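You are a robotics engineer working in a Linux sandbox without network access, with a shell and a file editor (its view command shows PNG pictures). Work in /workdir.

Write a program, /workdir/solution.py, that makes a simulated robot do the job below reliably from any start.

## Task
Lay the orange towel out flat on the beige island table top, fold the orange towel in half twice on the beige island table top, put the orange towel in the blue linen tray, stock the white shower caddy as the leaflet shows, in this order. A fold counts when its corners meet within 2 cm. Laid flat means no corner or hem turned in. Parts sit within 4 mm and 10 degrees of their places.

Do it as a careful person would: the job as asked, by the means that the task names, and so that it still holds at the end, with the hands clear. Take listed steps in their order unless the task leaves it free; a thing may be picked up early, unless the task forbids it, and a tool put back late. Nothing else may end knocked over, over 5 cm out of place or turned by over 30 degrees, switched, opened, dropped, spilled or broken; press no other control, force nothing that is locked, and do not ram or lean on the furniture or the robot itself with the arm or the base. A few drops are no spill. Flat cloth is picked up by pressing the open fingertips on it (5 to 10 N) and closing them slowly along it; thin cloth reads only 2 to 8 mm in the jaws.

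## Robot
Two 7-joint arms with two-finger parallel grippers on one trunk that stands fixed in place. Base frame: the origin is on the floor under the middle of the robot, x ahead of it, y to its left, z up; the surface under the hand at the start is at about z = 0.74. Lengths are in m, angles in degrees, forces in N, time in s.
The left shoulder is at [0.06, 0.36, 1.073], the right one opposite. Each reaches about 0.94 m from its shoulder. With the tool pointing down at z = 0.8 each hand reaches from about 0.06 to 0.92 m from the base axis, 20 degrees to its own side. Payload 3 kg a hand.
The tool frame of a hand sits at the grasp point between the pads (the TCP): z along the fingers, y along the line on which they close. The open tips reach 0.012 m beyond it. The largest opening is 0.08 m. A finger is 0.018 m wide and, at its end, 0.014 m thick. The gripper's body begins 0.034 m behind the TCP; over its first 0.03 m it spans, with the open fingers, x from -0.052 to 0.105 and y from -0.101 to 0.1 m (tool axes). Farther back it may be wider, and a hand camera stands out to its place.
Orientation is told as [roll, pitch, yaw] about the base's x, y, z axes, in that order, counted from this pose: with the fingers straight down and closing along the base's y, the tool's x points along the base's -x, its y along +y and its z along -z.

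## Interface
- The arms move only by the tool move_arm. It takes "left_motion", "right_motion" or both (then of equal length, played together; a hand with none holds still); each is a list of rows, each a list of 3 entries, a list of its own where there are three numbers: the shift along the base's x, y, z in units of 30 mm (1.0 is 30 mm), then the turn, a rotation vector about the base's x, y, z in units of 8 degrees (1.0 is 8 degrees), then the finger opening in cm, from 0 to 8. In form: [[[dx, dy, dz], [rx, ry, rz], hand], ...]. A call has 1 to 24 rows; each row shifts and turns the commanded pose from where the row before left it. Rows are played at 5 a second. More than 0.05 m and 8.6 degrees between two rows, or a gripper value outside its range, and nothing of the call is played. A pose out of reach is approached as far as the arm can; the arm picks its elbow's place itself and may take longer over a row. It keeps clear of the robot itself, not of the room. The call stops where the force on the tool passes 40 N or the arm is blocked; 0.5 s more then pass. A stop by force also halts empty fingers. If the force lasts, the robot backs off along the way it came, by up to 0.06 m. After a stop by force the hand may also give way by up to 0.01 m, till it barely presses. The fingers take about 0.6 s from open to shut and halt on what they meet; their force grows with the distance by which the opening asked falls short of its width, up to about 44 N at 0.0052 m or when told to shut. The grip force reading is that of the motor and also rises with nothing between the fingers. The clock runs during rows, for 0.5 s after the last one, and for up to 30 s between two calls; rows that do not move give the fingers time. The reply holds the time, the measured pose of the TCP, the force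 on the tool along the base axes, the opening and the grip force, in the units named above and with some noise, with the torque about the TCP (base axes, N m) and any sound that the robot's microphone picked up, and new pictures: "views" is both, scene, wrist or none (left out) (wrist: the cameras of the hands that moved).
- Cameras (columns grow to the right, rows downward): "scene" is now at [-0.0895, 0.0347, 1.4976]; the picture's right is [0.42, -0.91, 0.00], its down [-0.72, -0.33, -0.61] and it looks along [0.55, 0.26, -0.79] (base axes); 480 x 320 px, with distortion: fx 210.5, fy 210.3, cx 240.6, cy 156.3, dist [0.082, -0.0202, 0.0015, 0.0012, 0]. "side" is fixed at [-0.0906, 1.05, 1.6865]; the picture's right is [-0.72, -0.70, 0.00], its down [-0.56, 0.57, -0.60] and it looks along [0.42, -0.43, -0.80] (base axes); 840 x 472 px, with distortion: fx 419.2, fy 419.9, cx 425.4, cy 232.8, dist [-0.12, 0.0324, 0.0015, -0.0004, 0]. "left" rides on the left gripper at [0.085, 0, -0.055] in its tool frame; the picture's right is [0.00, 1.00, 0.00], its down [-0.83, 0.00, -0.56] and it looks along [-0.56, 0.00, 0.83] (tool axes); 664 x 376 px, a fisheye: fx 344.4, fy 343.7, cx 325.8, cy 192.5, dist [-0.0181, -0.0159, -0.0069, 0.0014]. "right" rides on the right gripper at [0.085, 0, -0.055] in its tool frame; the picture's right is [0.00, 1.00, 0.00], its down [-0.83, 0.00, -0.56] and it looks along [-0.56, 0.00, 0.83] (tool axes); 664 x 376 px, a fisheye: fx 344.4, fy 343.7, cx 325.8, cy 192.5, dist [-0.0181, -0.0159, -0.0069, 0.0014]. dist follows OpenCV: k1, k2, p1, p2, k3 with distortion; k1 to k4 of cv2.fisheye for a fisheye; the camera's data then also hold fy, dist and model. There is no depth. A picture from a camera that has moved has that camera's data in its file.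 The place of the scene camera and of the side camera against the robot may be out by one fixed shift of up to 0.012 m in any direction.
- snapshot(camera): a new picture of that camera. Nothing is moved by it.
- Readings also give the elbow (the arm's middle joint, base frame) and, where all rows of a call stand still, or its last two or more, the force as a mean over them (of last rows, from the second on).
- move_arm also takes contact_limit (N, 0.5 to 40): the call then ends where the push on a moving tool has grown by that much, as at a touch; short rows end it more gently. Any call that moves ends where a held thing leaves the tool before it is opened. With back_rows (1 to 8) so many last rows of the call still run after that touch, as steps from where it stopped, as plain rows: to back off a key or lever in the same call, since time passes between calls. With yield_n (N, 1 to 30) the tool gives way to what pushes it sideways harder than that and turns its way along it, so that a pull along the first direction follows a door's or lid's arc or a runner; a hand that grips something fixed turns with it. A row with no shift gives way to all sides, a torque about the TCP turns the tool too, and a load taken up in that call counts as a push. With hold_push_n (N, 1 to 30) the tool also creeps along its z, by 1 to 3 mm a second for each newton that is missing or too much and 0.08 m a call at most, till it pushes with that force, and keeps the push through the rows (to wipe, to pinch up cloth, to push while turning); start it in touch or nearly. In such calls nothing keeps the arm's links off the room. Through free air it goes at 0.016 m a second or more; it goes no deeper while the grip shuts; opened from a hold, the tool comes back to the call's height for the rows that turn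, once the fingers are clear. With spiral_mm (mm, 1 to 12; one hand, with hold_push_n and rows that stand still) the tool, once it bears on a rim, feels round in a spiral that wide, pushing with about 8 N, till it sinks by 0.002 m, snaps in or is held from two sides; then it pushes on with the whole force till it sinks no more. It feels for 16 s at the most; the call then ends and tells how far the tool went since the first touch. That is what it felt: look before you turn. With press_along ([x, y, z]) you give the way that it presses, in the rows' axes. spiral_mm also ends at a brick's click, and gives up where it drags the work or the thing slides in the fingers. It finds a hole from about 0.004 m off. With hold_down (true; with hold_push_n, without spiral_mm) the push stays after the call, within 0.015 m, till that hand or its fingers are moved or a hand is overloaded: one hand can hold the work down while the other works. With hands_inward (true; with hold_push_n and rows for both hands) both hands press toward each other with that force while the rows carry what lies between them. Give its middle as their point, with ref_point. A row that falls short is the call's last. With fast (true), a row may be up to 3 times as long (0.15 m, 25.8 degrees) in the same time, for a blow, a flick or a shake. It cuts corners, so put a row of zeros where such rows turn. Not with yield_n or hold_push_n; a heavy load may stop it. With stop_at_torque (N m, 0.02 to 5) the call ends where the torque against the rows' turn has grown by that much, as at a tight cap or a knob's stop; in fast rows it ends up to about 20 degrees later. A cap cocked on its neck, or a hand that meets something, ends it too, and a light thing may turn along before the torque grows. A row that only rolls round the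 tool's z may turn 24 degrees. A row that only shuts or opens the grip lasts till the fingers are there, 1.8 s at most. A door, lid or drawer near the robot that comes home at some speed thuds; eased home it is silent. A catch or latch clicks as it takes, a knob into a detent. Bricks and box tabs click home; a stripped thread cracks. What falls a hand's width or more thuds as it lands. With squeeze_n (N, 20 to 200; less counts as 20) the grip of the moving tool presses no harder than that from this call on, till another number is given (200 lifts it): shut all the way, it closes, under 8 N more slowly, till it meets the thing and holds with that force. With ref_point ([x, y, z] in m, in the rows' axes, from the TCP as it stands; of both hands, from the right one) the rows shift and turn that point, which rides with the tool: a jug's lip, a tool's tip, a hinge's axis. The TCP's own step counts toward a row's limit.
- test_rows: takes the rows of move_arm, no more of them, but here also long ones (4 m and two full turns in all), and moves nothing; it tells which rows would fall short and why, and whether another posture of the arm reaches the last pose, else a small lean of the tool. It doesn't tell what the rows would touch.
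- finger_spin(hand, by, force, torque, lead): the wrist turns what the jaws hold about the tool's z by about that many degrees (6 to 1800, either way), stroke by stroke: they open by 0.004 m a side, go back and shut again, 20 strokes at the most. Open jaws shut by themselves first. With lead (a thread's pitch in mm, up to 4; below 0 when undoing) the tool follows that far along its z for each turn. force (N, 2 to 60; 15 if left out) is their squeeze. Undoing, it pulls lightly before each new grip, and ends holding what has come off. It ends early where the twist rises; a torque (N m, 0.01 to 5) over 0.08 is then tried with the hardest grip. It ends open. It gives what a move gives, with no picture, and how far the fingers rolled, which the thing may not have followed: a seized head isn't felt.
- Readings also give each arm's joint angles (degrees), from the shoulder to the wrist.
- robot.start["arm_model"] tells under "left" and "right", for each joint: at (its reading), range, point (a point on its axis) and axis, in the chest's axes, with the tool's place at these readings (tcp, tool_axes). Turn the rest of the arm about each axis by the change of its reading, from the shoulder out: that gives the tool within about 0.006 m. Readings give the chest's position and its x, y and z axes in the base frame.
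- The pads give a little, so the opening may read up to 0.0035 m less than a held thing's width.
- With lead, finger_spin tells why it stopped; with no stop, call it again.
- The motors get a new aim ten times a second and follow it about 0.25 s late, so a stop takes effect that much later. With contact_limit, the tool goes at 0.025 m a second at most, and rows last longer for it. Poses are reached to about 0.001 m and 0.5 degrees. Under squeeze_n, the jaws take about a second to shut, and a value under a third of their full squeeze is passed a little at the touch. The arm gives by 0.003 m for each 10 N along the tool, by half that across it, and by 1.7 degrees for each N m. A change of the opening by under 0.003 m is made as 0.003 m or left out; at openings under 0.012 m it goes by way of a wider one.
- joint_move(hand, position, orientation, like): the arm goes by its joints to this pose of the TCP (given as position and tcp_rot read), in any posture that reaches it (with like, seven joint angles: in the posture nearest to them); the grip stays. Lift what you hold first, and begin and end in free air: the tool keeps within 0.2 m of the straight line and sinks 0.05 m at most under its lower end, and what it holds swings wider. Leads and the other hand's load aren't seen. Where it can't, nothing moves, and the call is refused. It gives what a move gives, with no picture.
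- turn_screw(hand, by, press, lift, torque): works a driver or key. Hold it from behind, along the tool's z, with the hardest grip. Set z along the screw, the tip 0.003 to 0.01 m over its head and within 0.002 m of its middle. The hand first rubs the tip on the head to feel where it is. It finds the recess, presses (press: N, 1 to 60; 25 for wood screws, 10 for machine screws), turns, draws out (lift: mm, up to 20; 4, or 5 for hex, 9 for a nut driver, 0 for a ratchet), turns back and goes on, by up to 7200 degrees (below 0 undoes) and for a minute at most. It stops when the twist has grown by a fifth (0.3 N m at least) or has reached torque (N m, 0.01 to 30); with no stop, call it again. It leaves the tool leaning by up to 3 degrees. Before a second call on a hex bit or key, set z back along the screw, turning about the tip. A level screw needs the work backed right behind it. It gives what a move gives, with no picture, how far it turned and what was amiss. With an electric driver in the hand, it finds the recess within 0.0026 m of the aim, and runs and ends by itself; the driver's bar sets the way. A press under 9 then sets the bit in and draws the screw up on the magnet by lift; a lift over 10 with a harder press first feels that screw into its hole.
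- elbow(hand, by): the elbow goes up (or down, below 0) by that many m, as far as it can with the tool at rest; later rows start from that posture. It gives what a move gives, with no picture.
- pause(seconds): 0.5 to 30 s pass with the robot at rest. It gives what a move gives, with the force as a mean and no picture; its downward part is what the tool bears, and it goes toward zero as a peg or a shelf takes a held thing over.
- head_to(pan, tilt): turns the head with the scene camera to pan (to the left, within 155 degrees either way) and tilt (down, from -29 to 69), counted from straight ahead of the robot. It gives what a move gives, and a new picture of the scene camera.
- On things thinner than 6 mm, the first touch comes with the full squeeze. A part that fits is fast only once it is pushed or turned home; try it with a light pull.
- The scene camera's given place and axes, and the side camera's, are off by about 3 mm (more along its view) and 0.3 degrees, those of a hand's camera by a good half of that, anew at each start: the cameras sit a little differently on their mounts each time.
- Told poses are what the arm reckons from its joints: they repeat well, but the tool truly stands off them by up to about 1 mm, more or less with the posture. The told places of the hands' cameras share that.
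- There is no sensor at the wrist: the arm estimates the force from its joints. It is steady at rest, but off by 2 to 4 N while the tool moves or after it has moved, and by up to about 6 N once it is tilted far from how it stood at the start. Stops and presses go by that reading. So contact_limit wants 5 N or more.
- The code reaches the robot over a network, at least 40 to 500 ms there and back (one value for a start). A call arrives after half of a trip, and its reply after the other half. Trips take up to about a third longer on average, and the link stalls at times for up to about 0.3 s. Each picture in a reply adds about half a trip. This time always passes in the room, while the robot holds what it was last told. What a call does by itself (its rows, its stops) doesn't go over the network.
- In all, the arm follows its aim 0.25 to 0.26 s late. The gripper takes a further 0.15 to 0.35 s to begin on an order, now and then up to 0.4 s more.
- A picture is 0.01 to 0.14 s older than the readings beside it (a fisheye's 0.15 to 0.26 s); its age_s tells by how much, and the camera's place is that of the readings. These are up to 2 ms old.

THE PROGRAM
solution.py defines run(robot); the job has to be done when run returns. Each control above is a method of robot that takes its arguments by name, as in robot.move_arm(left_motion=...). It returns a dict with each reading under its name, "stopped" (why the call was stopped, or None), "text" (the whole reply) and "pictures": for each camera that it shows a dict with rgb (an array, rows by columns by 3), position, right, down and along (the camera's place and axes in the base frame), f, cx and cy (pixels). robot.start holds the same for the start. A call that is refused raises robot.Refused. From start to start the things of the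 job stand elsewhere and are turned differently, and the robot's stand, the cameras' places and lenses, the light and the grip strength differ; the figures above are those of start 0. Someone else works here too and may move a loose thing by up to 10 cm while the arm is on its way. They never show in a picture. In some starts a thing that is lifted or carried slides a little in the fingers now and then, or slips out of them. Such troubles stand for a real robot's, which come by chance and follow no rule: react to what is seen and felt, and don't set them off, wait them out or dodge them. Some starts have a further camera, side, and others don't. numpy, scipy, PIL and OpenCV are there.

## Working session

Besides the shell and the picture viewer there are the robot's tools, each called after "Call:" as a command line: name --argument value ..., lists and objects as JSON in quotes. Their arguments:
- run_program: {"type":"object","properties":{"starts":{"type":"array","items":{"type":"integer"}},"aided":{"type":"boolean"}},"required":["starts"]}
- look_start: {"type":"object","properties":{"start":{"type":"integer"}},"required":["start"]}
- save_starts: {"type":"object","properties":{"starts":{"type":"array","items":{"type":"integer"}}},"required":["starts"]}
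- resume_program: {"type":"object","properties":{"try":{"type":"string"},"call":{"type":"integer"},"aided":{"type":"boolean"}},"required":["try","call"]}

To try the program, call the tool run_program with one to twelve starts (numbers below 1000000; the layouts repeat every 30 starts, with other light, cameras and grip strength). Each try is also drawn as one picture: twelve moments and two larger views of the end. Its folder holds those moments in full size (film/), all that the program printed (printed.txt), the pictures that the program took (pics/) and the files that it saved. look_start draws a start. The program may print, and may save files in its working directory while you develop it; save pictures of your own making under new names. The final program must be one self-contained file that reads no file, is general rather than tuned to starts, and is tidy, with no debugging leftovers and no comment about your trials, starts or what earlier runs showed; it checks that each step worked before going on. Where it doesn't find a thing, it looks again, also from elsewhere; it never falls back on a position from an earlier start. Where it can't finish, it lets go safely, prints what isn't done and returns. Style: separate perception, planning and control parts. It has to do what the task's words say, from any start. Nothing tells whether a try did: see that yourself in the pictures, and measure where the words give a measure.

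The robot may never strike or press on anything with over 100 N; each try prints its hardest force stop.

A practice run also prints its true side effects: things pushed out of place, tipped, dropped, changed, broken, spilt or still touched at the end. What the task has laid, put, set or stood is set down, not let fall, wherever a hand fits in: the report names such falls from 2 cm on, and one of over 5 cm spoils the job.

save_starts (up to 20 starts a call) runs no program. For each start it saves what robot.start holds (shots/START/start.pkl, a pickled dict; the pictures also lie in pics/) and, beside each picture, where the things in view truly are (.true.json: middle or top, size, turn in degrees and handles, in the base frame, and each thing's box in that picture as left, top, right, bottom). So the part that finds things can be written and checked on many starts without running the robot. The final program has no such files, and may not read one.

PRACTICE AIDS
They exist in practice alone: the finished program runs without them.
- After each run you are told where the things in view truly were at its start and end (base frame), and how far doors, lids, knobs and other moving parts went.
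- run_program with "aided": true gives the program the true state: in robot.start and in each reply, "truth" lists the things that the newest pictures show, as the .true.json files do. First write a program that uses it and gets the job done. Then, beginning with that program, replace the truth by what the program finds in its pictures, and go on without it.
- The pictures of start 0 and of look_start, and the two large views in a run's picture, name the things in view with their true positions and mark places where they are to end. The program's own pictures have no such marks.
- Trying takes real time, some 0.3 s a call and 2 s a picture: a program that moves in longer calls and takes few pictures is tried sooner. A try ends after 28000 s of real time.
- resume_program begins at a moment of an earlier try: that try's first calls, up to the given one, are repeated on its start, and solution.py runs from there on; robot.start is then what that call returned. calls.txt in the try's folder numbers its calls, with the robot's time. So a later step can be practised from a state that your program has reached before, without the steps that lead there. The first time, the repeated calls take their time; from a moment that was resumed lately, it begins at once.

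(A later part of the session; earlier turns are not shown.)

Call:
run_program --starts '[330,334,336,339,340,342,345,348,351,352,357,359]' --aided true

```text
start 330: the program ran to its end; ended at 381 s after 201 calls; force stops 0; side effects: none; picture: runs/076_start330/film.png
truly, at the start (base frame, m): orange towel middle [0.525, 0.354, 0.763], its own corners [[0.516, 0.32, 0.742], [0.643, 0.255, 0.752], [0.636, 0.3, 0.773], [0.398, 0.368, 0.743]], 24% lying open; beige island table top top [0.674, 0.485, 0.74], turned -90.0 degrees; blue linen tray top [0.49, 0.015, 0.744], turned -90.0 degrees; green shampoo bottle middle [0.498, 0.566, 0.797], turned -45.0 degrees; blue shower gel bottle middle [0.416, 0.884, 0.757], turned -179.0 degrees; orange lotion bottle middle [0.384, 0.648, 0.797], turned -7.0 degrees; purple deodorant bottle middle [0.331, 0.735, 0.787], turned 111.0 degrees; pink soap bar middle [0.354, 0.837, 0.769], turned -70.0 degrees; yellow nail brush middle [0.326, 0.61, 0.773], turned -104.0 degrees; blue linen tray middle [0.49, 0.015, 0.757], turned -90.0 degrees; shower stock board middle [0.475, 0.685, 0.745], turned -90.0 degrees; white shower caddy middle [0.561, 0.7, 0.767], turned -90.0 degrees
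truly, at the end (base frame, m): orange towel middle [0.378, 0.31, 0.757], its own corners [[0.559, 0.429, 0.744], [0.422, 0.219, 0.743], [0.34, 0.165, 0.759], [0.326, 0.444, 0.768]], 46% lying open; beige island table top top [0.674, 0.485, 0.74], turned -90.0 degrees; blue linen tray top [0.49, 0.015, 0.744], turned -90.0 degrees; green shampoo bottle middle [0.498, 0.566, 0.797], turned -45.0 degrees; blue shower gel bottle middle [0.416, 0.884, 0.757], turned -179.0 degrees; orange lotion bottle middle [0.384, 0.648, 0.797], turned -7.0 degrees; purple deodorant bottle middle [0.331, 0.735, 0.787], turned 111.0 degrees; pink soap bar middle [0.354, 0.837, 0.769], turned -70.0 degrees; yellow nail brush middle [0.326, 0.61, 0.773], turned -104.0 degrees; shower stock board middle [0.475, 0.685, 0.745], turned -90.0 degrees; blue linen tray middle [0.49, 0.015, 0.757], turned -90.0 degrees; white shower caddy middle [0.561, 0.7, 0.767], turned -90.0 degrees

start 334: the program ran to its end; ended at 383 s after 191 calls; force stops 0; side effects: sc towel is still touched; picture: runs/076_start334/film.png
truly, at the start (base frame, m): orange towel middle [0.525, 0.404, 0.763], its own corners [[0.516, 0.37, 0.742], [0.643, 0.305, 0.752], [0.636, 0.35, 0.773], [0.398, 0.418, 0.743]], 24% lying open; beige island table top top [0.674, 0.535, 0.74], turned -90.0 degrees; blue linen tray top [0.49, 0.065, 0.744], turned -90.0 degrees; green shampoo bottle middle [0.462, 0.766, 0.797], turned 119.0 degrees; blue shower gel bottle middle [0.435, 0.852, 0.797], turned -100.0 degrees; orange lotion bottle middle [0.336, 0.657, 0.797], turned -77.0 degrees; purple deodorant bottle middle [0.5, 0.616, 0.787], turned 29.0 degrees; pink soap bar middle [0.44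, 0.675, 0.773], turned -173.0 degrees; yellow nail brush middle [0.35, 0.744, 0.773], turned -84.0 degrees; blue linen tray middle [0.49, 0.065, 0.757], turned -90.0 degrees
truly, at the end (base frame, m): orange towel middle [0.415, 0.329, 0.76], its own corners [[0.485, 0.48, 0.743], [0.37, 0.555, 0.743], [0.56, 0.262, 0.743], [0.425, 0.055, 0.807]], 40% lying open; beige island table top top [0.674, 0.535, 0.74], turned -90.0 degrees; blue linen tray top [0.49, 0.065, 0.744], turned -90.0 degrees; green shampoo bottle middle [0.462, 0.766, 0.797], turned 119.0 degrees; blue shower gel bottle middle [0.435, 0.852, 0.797], turned -100.0 degrees; orange lotion bottle middle [0.336, 0.657, 0.797], turned -77.0 degrees; purple deodorant bottle middle [0.5, 0.616, 0.787], turned 29.0 degrees; pink soap bar middle [0.44, 0.675, 0.773], turned -173.0 degrees; yellow nail brush middle [0.35, 0.744, 0.773], turned -84.0 degrees; blue linen tray middle [0.49, 0.065, 0.757], turned -90.0 degrees; shower stock board middle [0.475, 0.735, 0.745], turned -90.0 degrees; white shower caddy middle [0.561, 0.75, 0.767], turned -90.0 degrees

start 336: the program ran to its end; ended at 382 s after 210 calls; force stops 0; side effects: sc towel is still touched; picture: runs/076_start336/film.png
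truly, at the start (base frame, m): orange towel middle [0.525, 0.355, 0.763], its own corners [[0.516, 0.32, 0.742], [0.643, 0.256, 0.752], [0.635, 0.3, 0.773], [0.398, 0.368, 0.743]], 24% lying open; beige island table top top [0.674, 0.485, 0.74], turned -90.0 degrees; blue linen tray top [0.49, 0.015, 0.744], turned -90.0 degrees; green shampoo bottle middle [0.443, 0.562, 0.797], turned -111.0 degrees; blue shower gel bottle middle [0.462, 0.744, 0.797], turned 25.0 degrees; orange lotion bottle middle [0.477, 0.682, 0.797], turned -159.0 degrees; purple deodorant bottle middle [0.385, 0.606, 0.787], turned 9.0 degrees; pink soap bar middle [0.336, 0.734, 0.773], turned 150.0 degrees; yellow nail brush middle [0.449, 0.622, 0.773], turned 12.0 degrees; blue linen tray middle [0.49, 0.015, 0.757], turned -90.0 degrees; shower stock board middle [0.475, 0.685, 0.745], turned -90.0 degrees; white shower caddy middle [0.561, 0.7, 0.767], turned -90.0 degrees
truly, at the end (base frame, m): orange towel middle [0.438, 0.476, 0.861], its own corners [[0.421, 0.276, 0.744], [0.53, 0.47, 0.759], [0.433, 0.591, 1.099], [0.413, 0.538, 0.851]], 23% lying open; beige island table top top [0.674, 0.485, 0.74], turned -90.0 degrees; blue linen tray top [0.49, 0.015, 0.744], turned -90.0 degrees; green shampoo bottle middle [0.443, 0.562, 0.797], turned -111.0 degrees; blue shower gel bottle middle [0.462, 0.744, 0.797], turned 25.0 degrees; orange lotion bottle middle [0.477, 0.682, 0.797], turned -159.0 degrees; purple deodorant bottle middle [0.385, 0.606, 0.787], turned 9.0 degrees; pink soap bar middle [0.336, 0.734, 0.773], turned 150.0 degrees; yellow nail brush middle [0.449, 0.622, 0.773], turned 12.0 degrees; blue linen tray middle [0.49, 0.015, 0.757], turned -90.0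 degrees; shower stock board middle [0.475, 0.685, 0.745], turned -90.0 degrees; white shower caddy middle [0.561, 0.7, 0.767], turned -90.0 degrees

start 339: the program ran to its end; ended at 386 s after 178 calls; force stops 0; side effects: sc towel is still touched; picture: runs/076_start339/film.png
truly, at the start (base frame, m): orange towel middle [0.525, 0.354, 0.763], its own corners [[0.516, 0.32, 0.742], [0.643, 0.255, 0.752], [0.636, 0.3, 0.773], [0.398, 0.368, 0.743]], 24% lying open; beige island table top top [0.674, 0.485, 0.74], turned -90.0 degrees; blue linen tray top [0.49, 0.015, 0.744], turned -90.0 degrees; green shampoo bottle middle [0.402, 0.56, 0.797], turned -127.0 degrees; blue shower gel bottle middle [0.458, 0.748, 0.797], turned -146.0 degrees; orange lotion bottle middle [0.524, 0.557, 0.797], turned 98.0 degrees; purple deodorant bottle middle [0.43, 0.685, 0.787], turned 18.0 degrees; pink soap bar middle [0.367, 0.8, 0.773], turned -93.0 degrees; yellow nail brush middle [0.379, 0.633, 0.773], turned -162.0 degrees; blue linen tray middle [0.49, 0.015, 0.757], turned -90.0 degrees; shower stock board middle [0.475, 0.685, 0.745], turned -90.0 degrees
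truly, at the end (base frame, m): orange towel middle [0.457, 0.095, 0.866], its own corners [[0.479, 0.045, 0.849], [0.444, -0.018, 1.097], [0.401, 0.144, 0.754], [0.435, 0.298, 0.748]], 26% lying open; beige island table top top [0.674, 0.485, 0.74], turned -90.0 degrees; blue linen tray top [0.49, 0.015, 0.744], turned -90.0 degrees; green shampoo bottle middle [0.402, 0.56, 0.797], turned -127.0 degrees; blue shower gel bottle middle [0.458, 0.748, 0.797], turned -146.0 degrees; orange lotion bottle middle [0.524, 0.557, 0.797], turned 98.0 degrees; purple deodorant bottle middle [0.43, 0.685, 0.787], turned 18.0 degrees; pink soap bar middle [0.367, 0.8, 0.773], turned -93.0 degrees; yellow nail brush middle [0.379, 0.633, 0.773], turned -162.0 degrees; blue linen tray middle [0.49, 0.015, 0.757], turned -90.0 degrees; shower stock board middle [0.475, 0.685, 0.745], turned -90.0 degrees; white shower caddy middle [0.561, 0.7, 0.767], turned -90.0 degrees

start 340: the program ran to its end; ended at 381 s after 188 calls; force stops 0; side effects: sc towel is still touched; picture: runs/076_start340/film.png
truly, at the start (base frame, m): orange towel middle [0.625, 0.304, 0.763], its own corners [[0.616, 0.27, 0.742], [0.743, 0.205, 0.752], [0.736, 0.25, 0.773], [0.498, 0.318, 0.743]], 24% lying open; beige island table top top [0.774, 0.435, 0.74], turned -90.0 degrees; blue linen tray top [0.59, -0.035, 0.744], turned -90.0 degrees; green shampoo bottle middle [0.628, 0.509, 0.797], turned 13.0 degrees; blue shower gel bottle middle [0.527, 0.764, 0.797], turned 76.0 degrees; orange lotion bottle middle [0.475, 0.615, 0.797], turned 151.0 degrees; purple deodorant bottle middle [0.535, 0.553, 0.787], turned 34.0 degrees; pink soap bar middle [0.451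, 0.717, 0.773], turned -15.0 degrees; yellow nail brush middle [0.427, 0.548, 0.773], turned -139.0 degrees; blue linen tray middle [0.59, -0.035, 0.757], turned -90.0 degrees; shower stock board middle [0.575, 0.635, 0.745], turned -90.0 degrees; white shower caddy middle [0.661, 0.65, 0.767], turned -90.0 degrees
truly, at the end (base frame, m): orange towel middle [0.53, 0.407, 0.898], its own corners [[0.55, 0.538, 1.132], [0.498, 0.504, 0.887], [0.527, 0.192, 0.875], [0.461, 0.402, 0.746]], 19% lying open; beige island table top top [0.774, 0.435, 0.74], turned -90.0 degrees; blue linen tray top [0.59, -0.035, 0.744], turned -90.0 degrees; green shampoo bottle middle [0.628, 0.509, 0.797], turned 13.0 degrees; blue shower gel bottle middle [0.527, 0.764, 0.797], turned 76.0 degrees; orange lotion bottle middle [0.475, 0.615, 0.797], turned 151.0 degrees; purple deodorant bottle middle [0.535, 0.553, 0.787], turned 34.0 degrees; pink soap bar middle [0.451, 0.717, 0.773], turned -15.0 degrees; yellow nail brush middle [0.427, 0.548, 0.773], turned -139.0 degrees; blue linen tray middle [0.59, -0.035, 0.757], turned -90.0 degrees; shower stock board middle [0.575, 0.635, 0.745], turned -90.0 degrees; white shower caddy middle [0.661, 0.65, 0.767], turned -90.0 degrees

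start 342: the program ran to its end; ended at 381 s after 196 calls; force stops 0; side effects: sc towel is still touched; picture: runs/076_start342/film.png
truly, at the start (base frame, m): orange towel middle [0.525, 0.354, 0.763], its own corners [[0.516, 0.32, 0.742], [0.643, 0.255, 0.752], [0.636, 0.3, 0.773], [0.398, 0.368, 0.743]], 24% lying open; beige island table top top [0.674, 0.485, 0.74], turned -90.0 degrees; blue linen tray top [0.49, 0.015, 0.744], turned -90.0 degrees; green shampoo bottle middle [0.463, 0.575, 0.797], turned 26.0 degrees; blue shower gel bottle middle [0.407, 0.805, 0.797], turned 135.0 degrees; orange lotion bottle middle [0.409, 0.719, 0.797], turned 89.0 degrees; purple deodorant bottle middle [0.47, 0.665, 0.787], turned -30.0 degrees; pink soap bar middle [0.288, 0.803, 0.751], turned 86.0 degrees; yellow nail brush middle [0.352, 0.594, 0.773], turned -143.0 degrees; blue linen tray middle [0.49, 0.015, 0.757], turned -90.0 degrees; shower stock board middle [0.475, 0.685, 0.745], turned -90.0 degrees; white shower caddy middle [0.561, 0.7, 0.767], turned -90.0 degrees
truly, at the end (base frame, m): orange towel middle [0.515, 0.379, 0.755], its own corners [[0.625, 0.164, 0.749], [0.399, 0.292, 0.813], [0.35, 0.473, 0.743], [0.365, 0.427, 0.755]], 45% lying open; beige island table top top [0.674, 0.485, 0.74], turned -90.0 degrees; blue linen tray top [0.49, 0.015, 0.744], turned -90.0 degrees; green shampoo bottle middle [0.463, 0.575, 0.797], turned 26.0 degrees; blue shower gel bottle middle [0.407, 0.805, 0.797], turned 135.0 degrees; orange lotion bottle middle [0.409, 0.719, 0.797], turned 89.0 degrees; purple deodorant bottle middle [0.47, 0.665, 0.787], turned -30.0 degrees; pink soap bar middle [0.288, 0.803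, 0.751], turned 86.0 degrees; yellow nail brush middle [0.352, 0.594, 0.773], turned -143.0 degrees; blue linen tray middle [0.49, 0.015, 0.757], turned -90.0 degrees; shower stock board middle [0.475, 0.685, 0.745], turned -90.0 degrees; white shower caddy middle [0.561, 0.7, 0.767], turned -90.0 degrees

start 345: the program ran to its end; ended at 382 s after 200 calls; force stops 0; side effects: none; picture: runs/076_start345/film.png
truly, at the start (base frame, m): orange towel middle [0.525, 0.354, 0.763], its own corners [[0.516, 0.32, 0.742], [0.643, 0.255, 0.752], [0.636, 0.3, 0.773], [0.398, 0.368, 0.743]], 24% lying open; beige island table top top [0.674, 0.485, 0.74], turned -90.0 degrees; blue linen tray top [0.49, 0.015, 0.744], turned -90.0 degrees; green shampoo bottle middle [0.431, 0.609, 0.797], turned -112.0 degrees; blue shower gel bottle middle [0.441, 0.811, 0.797], turned 52.0 degrees; orange lotion bottle middle [0.445, 0.72, 0.797], turned -118.0 degrees; purple deodorant bottle middle [0.537, 0.564, 0.787], turned 123.0 degrees; pink soap bar middle [0.334, 0.787, 0.773], turned 175.0 degrees; yellow nail brush middle [0.365, 0.673, 0.773], turned -90.0 degrees; blue linen tray middle [0.49, 0.015, 0.757], turned -90.0 degrees; shower stock board middle [0.475, 0.685, 0.745], turned -90.0 degrees; white shower caddy middle [0.561, 0.7, 0.767], turned -90.0 degrees
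truly, at the end (base frame, m): orange towel middle [0.454, 0.333, 0.744], its own corners [[0.67, 0.182, 0.743], [0.669, 0.448, 0.755], [0.271, 0.44, 0.672], [0.299, 0.315, 0.758]], 57% lying open; beige island table top top [0.674, 0.485, 0.74], turned -90.0 degrees; blue linen tray top [0.49, 0.015, 0.744], turned -90.0 degrees; green shampoo bottle middle [0.431, 0.609, 0.797], turned -112.0 degrees; blue shower gel bottle middle [0.441, 0.811, 0.797], turned 52.0 degrees; orange lotion bottle middle [0.445, 0.72, 0.797], turned -118.0 degrees; purple deodorant bottle middle [0.537, 0.564, 0.787], turned 123.0 degrees; pink soap bar middle [0.334, 0.787, 0.773], turned 175.0 degrees; yellow nail brush middle [0.365, 0.673, 0.773], turned -90.0 degrees; blue linen tray middle [0.49, 0.015, 0.757], turned -90.0 degrees

start 348: the program ran to its end; ended at 383 s after 186 calls; force stops 0; side effects: sc towel is still touched; picture: runs/076_start348/film.png
truly, at the start (base frame, m): orange towel middle [0.575, 0.304, 0.763], its own corners [[0.566, 0.27, 0.742], [0.693, 0.205, 0.752], [0.686, 0.25, 0.773], [0.448, 0.318, 0.743]], 24% lying open; beige island table top top [0.724, 0.435, 0.74], turned -90.0 degrees; blue linen tray top [0.54, -0.035, 0.744], turned -90.0 degrees; green shampoo bottle middle [0.493, 0.507, 0.797], turned -105.0 degrees; blue shower gel bottle middle [0.421, 0.631, 0.797], turned -79.0 degrees; orange lotion bottle middle [0.484, 0.601, 0.797], turned 26.0 degrees; purple deodorant bottle middle [0.38, 0.556, 0.787], turned 13.0 degrees; pink soap bar middle [0.377, 0.696, 0.773], turned -47.0 degrees; yellow nail brush middle [0.398, 0.805, 0.75], turned 46.0 degrees; blue linen tray middle [0.54, -0.035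, 0.757], turned -90.0 degrees; shower stock board middle [0.525, 0.635, 0.745], turned -90.0 degrees; white shower caddy middle [0.611, 0.65, 0.767], turned -90.0 degrees
truly, at the end (base frame, m): orange towel middle [0.491, 0.426, 0.841], its own corners [[0.569, 0.267, 0.749], [0.494, 0.227, 0.749], [0.507, 0.533, 1.016], [0.446, 0.477, 0.907]], 31% lying open; beige island table top top [0.724, 0.435, 0.74], turned -90.0 degrees; blue linen tray top [0.54, -0.035, 0.744], turned -90.0 degrees; green shampoo bottle middle [0.493, 0.507, 0.797], turned -105.0 degrees; blue shower gel bottle middle [0.421, 0.631, 0.797], turned -79.0 degrees; orange lotion bottle middle [0.484, 0.601, 0.797], turned 26.0 degrees; purple deodorant bottle middle [0.38, 0.556, 0.787], turned 13.0 degrees; pink soap bar middle [0.377, 0.696, 0.773], turned -47.0 degrees; yellow nail brush middle [0.398, 0.805, 0.75], turned 46.0 degrees; blue linen tray middle [0.54, -0.035, 0.757], turned -90.0 degrees; shower stock board middle [0.525, 0.635, 0.745], turned -90.0 degrees; white shower caddy middle [0.611, 0.65, 0.767], turned -90.0 degrees

start 351: the program ran to its end; ended at 382 s after 178 calls; force stops 0; side effects: none; picture: runs/076_start351/film.png
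truly, at the start (base frame, m): orange towel middle [0.575, 0.255, 0.763], its own corners [[0.566, 0.22, 0.742], [0.693, 0.156, 0.752], [0.685, 0.2, 0.773], [0.448, 0.268, 0.743]], 24% lying open; beige island table top top [0.724, 0.385, 0.74], turned -90.0 degrees; blue linen tray top [0.54, -0.085, 0.744], turned -90.0 degrees; green shampoo bottle middle [0.503, 0.531, 0.797], turned -172.0 degrees; blue shower gel bottle middle [0.477, 0.648, 0.797], turned 158.0 degrees; orange lotion bottle middle [0.495, 0.588, 0.797], turned -90.0 degrees; purple deodorant bottle middle [0.431, 0.592, 0.787], turned -25.0 degrees; pink soap bar middle [0.425, 0.511, 0.773], turned 10.0 degrees; yellow nail brush middle [0.485, 0.734, 0.769], turned 55.0 degrees; blue linen tray middle [0.54, -0.085, 0.757], turned -90.0 degrees; shower stock board middle [0.525, 0.585, 0.745], turned -90.0 degrees; white shower caddy middle [0.611, 0.6, 0.767], turned -90.0 degrees
truly, at the end (base frame, m): orange towel middle [0.579, 0.2, 0.743], its own corners [[0.814, 0.056, 0.744], [0.811, 0.347, 0.751], [0.339, 0.345, 0.748], [0.344, 0.053, 0.743]], 99% lying open; beige island table top top [0.724, 0.385, 0.74], turned -90.0 degrees; blue linen tray top [0.54, -0.085, 0.744], turned -90.0 degrees; green shampoo bottle middle [0.503, 0.531, 0.797], turned -172.0 degrees; blue shower gel bottle middle [0.477, 0.648, 0.797], turned 158.0 degrees; orange lotion bottle middle [0.495, 0.588, 0.797], turned -90.0 degrees; purple deodorant bottle middle [0.431, 0.592, 0.787], turned -25.0 degrees; pink soap bar middle [0.425, 0.511, 0.773], turned 10.0 degrees; yellow nail brush middle [0.485, 0.734, 0.769], turned 55.0 degrees; blue linen tray middle [0.54, -0.085, 0.757], turned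 -90.0 degrees; caddy leaflet middle [0.954, 0.29, 0.873], turned -97.0 degrees; shower stock board middle [0.525, 0.585, 0.745], turned -90.0 degrees; white shower caddy middle [0.611, 0.6, 0.767], turned -90.0 degrees

start 352: the program ran to its end; ended at 252 s after 132 calls; force stops 0; side effects: none; picture: runs/076_start352/film.png
truly, at the start (base frame, m): orange towel middle [0.675, 0.005, 0.763], its own corners [[0.666, -0.03, 0.742], [0.793, -0.094, 0.752], [0.786, -0.05, 0.773], [0.548, 0.018, 0.743]], 24% lying open; beige island table top top [0.824, 0.135, 0.74], turned -90.0 degrees; blue linen tray top [0.64, -0.335, 0.744], turned -90.0 degrees; green shampoo bottle middle [0.639, 0.207, 0.797], turned -10.0 degrees; blue shower gel bottle middle [0.543, 0.457, 0.797], turned -114.0 degrees; orange lotion bottle middle [0.568, 0.338, 0.797], turned -61.0 degrees; purple deodorant bottle middle [0.621, 0.361, 0.787], turned 174.0 degrees; pink soap bar middle [0.462, 0.471, 0.77], turned 148.0 degrees; yellow nail brush middle [0.504, 0.281, 0.773], turned -173.0 degrees; shower stock board middle [0.625, 0.335, 0.745], turned -90.0 degrees; white shower caddy middle [0.711, 0.35, 0.767], turned -90.0 degrees; blue linen tray middle [0.64, -0.335, 0.757], turned -90.0 degrees
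truly, at the end (base frame, m): orange towel middle [0.686, -0.05, 0.743], its own corners [[0.452, -0.2, 0.746], [0.447, 0.092, 0.748], [0.922, 0.098, 0.744], [0.924, -0.196, 0.747]], 99% lying open; beige island table top top [0.824, 0.135, 0.74], turned -90.0 degrees; blue linen tray top [0.64, -0.335, 0.744], turned -90.0 degrees; green shampoo bottle middle [0.639, 0.207, 0.797], turned -10.0 degrees; blue shower gel bottle middle [0.543, 0.457, 0.797], turned -114.0 degrees; orange lotion bottle middle [0.568, 0.338, 0.797], turned -61.0 degrees; purple deodorant bottle middle [0.621, 0.361, 0.787], turned 174.0 degrees; pink soap bar middle [0.462, 0.471, 0.77], turned 148.0 degrees; yellow nail brush middle [0.504, 0.281, 0.773], turned -173.0 degrees; shower stock board middle [0.625, 0.335, 0.745], turned -90.0 degrees; white shower caddy middle [0.711, 0.35, 0.767], turned -90.0 degrees

start 357: the program ran to its end; ended at 164 s after 98 calls; force stops 0; side effects: none; picture: runs/076_start357/film.png
truly, at the start (base frame, m): orange towel middle [0.675, 0.005, 0.763], its own corners [[0.666, -0.03, 0.742], [0.793, -0.094, 0.752], [0.786, -0.05, 0.773], [0.548, 0.018, 0.743]], 24% lying open; beige island table top top [0.824, 0.135, 0.74], turned -90.0 degrees; blue linen tray top [0.64, -0.335, 0.744], turned -90.0 degrees; green shampoo bottle middle [0.62, 0.229, 0.797], turned -59.0 degrees; blue shower gel bottle middle [0.565, 0.411, 0.797], turned -61.0 degrees; orange lotion bottle middle [0.596, 0.311, 0.797], turned 179.0 degrees; purple deodorant bottle middle [0.504, 0.21, 0.787], turned 96.0 degrees; pink soap bar middle [0.622, 0.488, 0.769], turned 65.0 degrees; yellow nail brush middle [0.437, 0.312, 0.75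], turned 53.0 degrees; blue linen tray middle [0.64, -0.335, 0.757], turned -90.0 degrees; shower stock board middle [0.625, 0.335, 0.745], turned -90.0 degrees; white shower caddy middle [0.711, 0.35, 0.767], turned -90.0 degrees
truly, at the end (base frame, m): orange towel middle [0.68, -0.055, 0.743], its own corners [[0.453, -0.217, 0.743], [0.431, 0.077, 0.743], [0.907, 0.107, 0.748], [0.924, -0.187, 0.749]], 100% lying open; beige island table top top [0.824, 0.135, 0.74], turned -90.0 degrees; blue linen tray top [0.64, -0.335, 0.744], turned -90.0 degrees; green shampoo bottle middle [0.62, 0.229, 0.797], turned -59.0 degrees; blue shower gel bottle middle [0.565, 0.411, 0.797], turned -61.0 degrees; orange lotion bottle middle [0.596, 0.311, 0.797], turned 179.0 degrees; purple deodorant bottle middle [0.504, 0.21, 0.787], turned 96.0 degrees; pink soap bar middle [0.622, 0.488, 0.769], turned 65.0 degrees; yellow nail brush middle [0.437, 0.312, 0.75], turned 53.0 degrees; shower stock board middle [0.625, 0.335, 0.745], turned -90.0 degrees; white shower caddy middle [0.711, 0.35, 0.767], turned -90.0 degrees

start 359: the program ran to its end; ended at 380 s after 229 calls; force stops 6, the hardest at 40 N; side effects: none; picture: runs/076_start359/film.png
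truly, at the start (base frame, m): orange towel middle [0.675, 0.005, 0.763], its own corners [[0.666, -0.03, 0.742], [0.793, -0.094, 0.752], [0.786, -0.05, 0.773], [0.548, 0.018, 0.743]], 24% lying open; beige island table top top [0.824, 0.135, 0.74], turned -90.0 degrees; blue linen tray top [0.64, -0.335, 0.744], turned -90.0 degrees; green shampoo bottle middle [0.571, 0.209, 0.797], turned 139.0 degrees; blue shower gel bottle middle [0.632, 0.22, 0.797], turned 169.0 degrees; orange lotion bottle middle [0.566, 0.339, 0.797], turned 54.0 degrees; purple deodorant bottle middle [0.62, 0.298, 0.787], turned 8.0 degrees; pink soap bar middle [0.548, 0.451, 0.773], turned -99.0 degrees; yellow nail brush middle [0.439, 0.277, 0.75], turned -87.0 degrees; shower stock board middle [0.625, 0.335, 0.745], turned -90.0 degrees; blue linen tray middle [0.64, -0.335, 0.757], turned -90.0 degrees; white shower caddy middle [0.711, 0.35, 0.767], turned -90.0 degrees
truly, at the end (base frame, m): orange towel middle [0.472, 0.029, 0.754], its own corners [[0.559, 0.109, 0.743], [0.437, 0.114, 0.641], [0.483, -0.179, 0.755], [0.471, -0.118, 0.743]], 27% lying open; beige island table top top [0.824, 0.135, 0.74], turned -90.0 degrees; blue linen tray top [0.64, -0.335, 0.744], turned -90.0 degrees; green shampoo bottle middle [0.571, 0.209, 0.797], turned 140.0 degrees; blue shower gel bottle middle [0.632, 0.22, 0.797], turned 169.0 degrees; orange lotion bottle middle [0.566, 0.339, 0.797], turned 54.0 degrees; purple deodorant bottle middle [0.62, 0.298, 0.787], turned 8.0 degrees; pink soap bar middle [0.548, 0.451, 0.773], turned -99.0 degrees; yellow nail brush middle [0.439, 0.277, 0.75], turned -87.0 degrees; blue linen tray middle [0.64, -0.335, 0.757], turned -90.0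 degrees; shower stock board middle [0.625, 0.335, 0.745], turned -90.0 degrees; white shower caddy middle [0.711, 0.35, 0.767], turned -90.0 degrees
```

```bash
cd /workdir; ls; ls dev src; wc -l src/*.py; python dev/rounds.py '076*'
```

```text
__pycache__
dev
mk.sh
mr.sh
pics
runs
shots
solution.py
src
start0
tmp
dev:
_cur.py
base0.py
cam.py
cf.sh
e1.py
e10.py
e11.py
e12.py
e13.py
e14.py
e15.py
e16.py
e17.py
e18.py
e19.py
e2.py
e20.py
e21.py
e22.py
e23.py
e24.py
e25.py
e26.py
e3.py
e4.py
e5.py
e6.py
e7.py
e8.py
e9.py
ed.py
edit1.py
ev.sh
f2.py
fl.sh
folds.py
folds2.py
folds3.py
full.py
j6.py
lf.py
lg.sh
lib1.py
lib2.py
lib3.py
meas.py
ms.py
multi.py
p1.py
p2.py
pin.py
pk.sh
pv.py
r1.py
r2.py
r3.py
r4.py
r5.py
r6.py
r7.py
r8.py
raw.py
rounds.py
rs.py
rs.sh
sg.sh
sheet.py
show.py
st.sh
summ.py
summ2.py
t1.py
t10.py
t11.py
t12.py
t13.py
t14.py
t15.py
t16.py
t17.py
t18.py
t2.py
t3.py
t4.py
t5.py
t6.py
t7.py
t8.py
t9.py
te.py
traymove.py
tv.py
undef.py
v.sh
v1.py
v2.py
v3.py
x1.py
x2.py
x3.py
x4.py
x5.py
x6.py
x7.py
y1.py
zm.py
zoom.py

src:
a_head.py
b_see.py
c_plan.py
c_stock.py
d_arms.py
e_towel.py
f_caddy.py
g_run.py
z_dev.py
   250 src/a_head.py
   639 src/b_see.py
   205 src/c_plan.py
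   252 src/c_stock.py
   162 src/d_arms.py
   393 src/e_towel.py
   240 src/f_caddy.py
    19 src/g_run.py
    87 src/z_dev.py
  2247 total
== 330
  32 [16 open=0.24] diag l.39 r.53 hem s.552 draw s.223 -> [90] open=0.98
  179 [90 open=0.98] diag r.52 hem s.533 s.212 [142] ! the far hem does not lie straight
== 334
  35 [16 open=0.24] diag l.25 r.41 l.53 hem s.558 s.215 [98] ! the far hem does not lie straight
  227 [108 open=0.57] diag l.53 hem s.551 draw s.247 -> [163] open=0.48
== 336
  30 [16 open=0.24] diag l.40 r.53 hem s.519 draw s.230 -> [90] open=0.98
  196 [104 open=0.29] diag r.53 hem s.549 draw s.229 -> [169] open=0.99
== 339
  32 [16 open=0.24] diag l.31 r.53 hem s.543 draw s.215 -> [90] open=0.95
  180 [90 open=0.95] corn s.243 corn draw s.236 -> [143] open=0.99
== 340
  38 [16 open=0.24] diag l.25 r.34 l.52 hem s.515 s.219 [96] ! the far hem does not lie straight
  227 [106 open=0.41] diag l.53 hem s.553 s.230 [158] ! the far hem does not lie straight
== 342
  30 [16 open=0.24] diag l.34 r.53 hem s.514 draw s.236 -> [90] open=0.72
  190 [90 open=0.72] diag l.53 [108] ! the right hand lost what it held
  243 [122 open=0.34] diag l.47 r.53 hem s.536 draw s.207 -> [189] open=0.47
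== 345
  34 [16 open=0.24] diag l.35 r.53 hem s.540 draw s.228 -> [83] open=0.51
  166 [83 open=0.51] diag l.53 hem s.558 s.235 [137] ! the far hem does not lie straight
== 348
  34 [16 open=0.24] diag l.38 r.53 hem s.551 draw s.214 -> [96] open=0.74
  203 [96 open=0.74] diag l.53 hem s.553 draw s.222 -> [154] open=0.67
  332 [154 open=0.67] diag l [154] ! the left hand lost what it held
== 351
  31 [13 open=0.24] diag l.37 r.52 hem s.551 draw s.240 -> [88] open=1.0
  228 [102 open=0.21] diag l.41 r.53 hem s.553 draw s.219 -> [176] open=0.99
== 352
  40 [17 open=0.24] diag l [17] ! the left hand lost what it held
  76 [35 open=0.29] diag l.53 hem s.542 s.242 corn draw s.237 -> [127] open=0.99
== 357
  43 [17 open=0.24] diag l.49 hem s.556 draw s.224 -> [93] open=1.0
== 359
  31 [17 open=0.24] diag l.45 r.53 hem s.555 s.230 [85] ! the far hem does not lie straight
  164 [93 open=0.62] diag r.53 hem s.552 s.242 [147] ! the far hem does not lie straight
```

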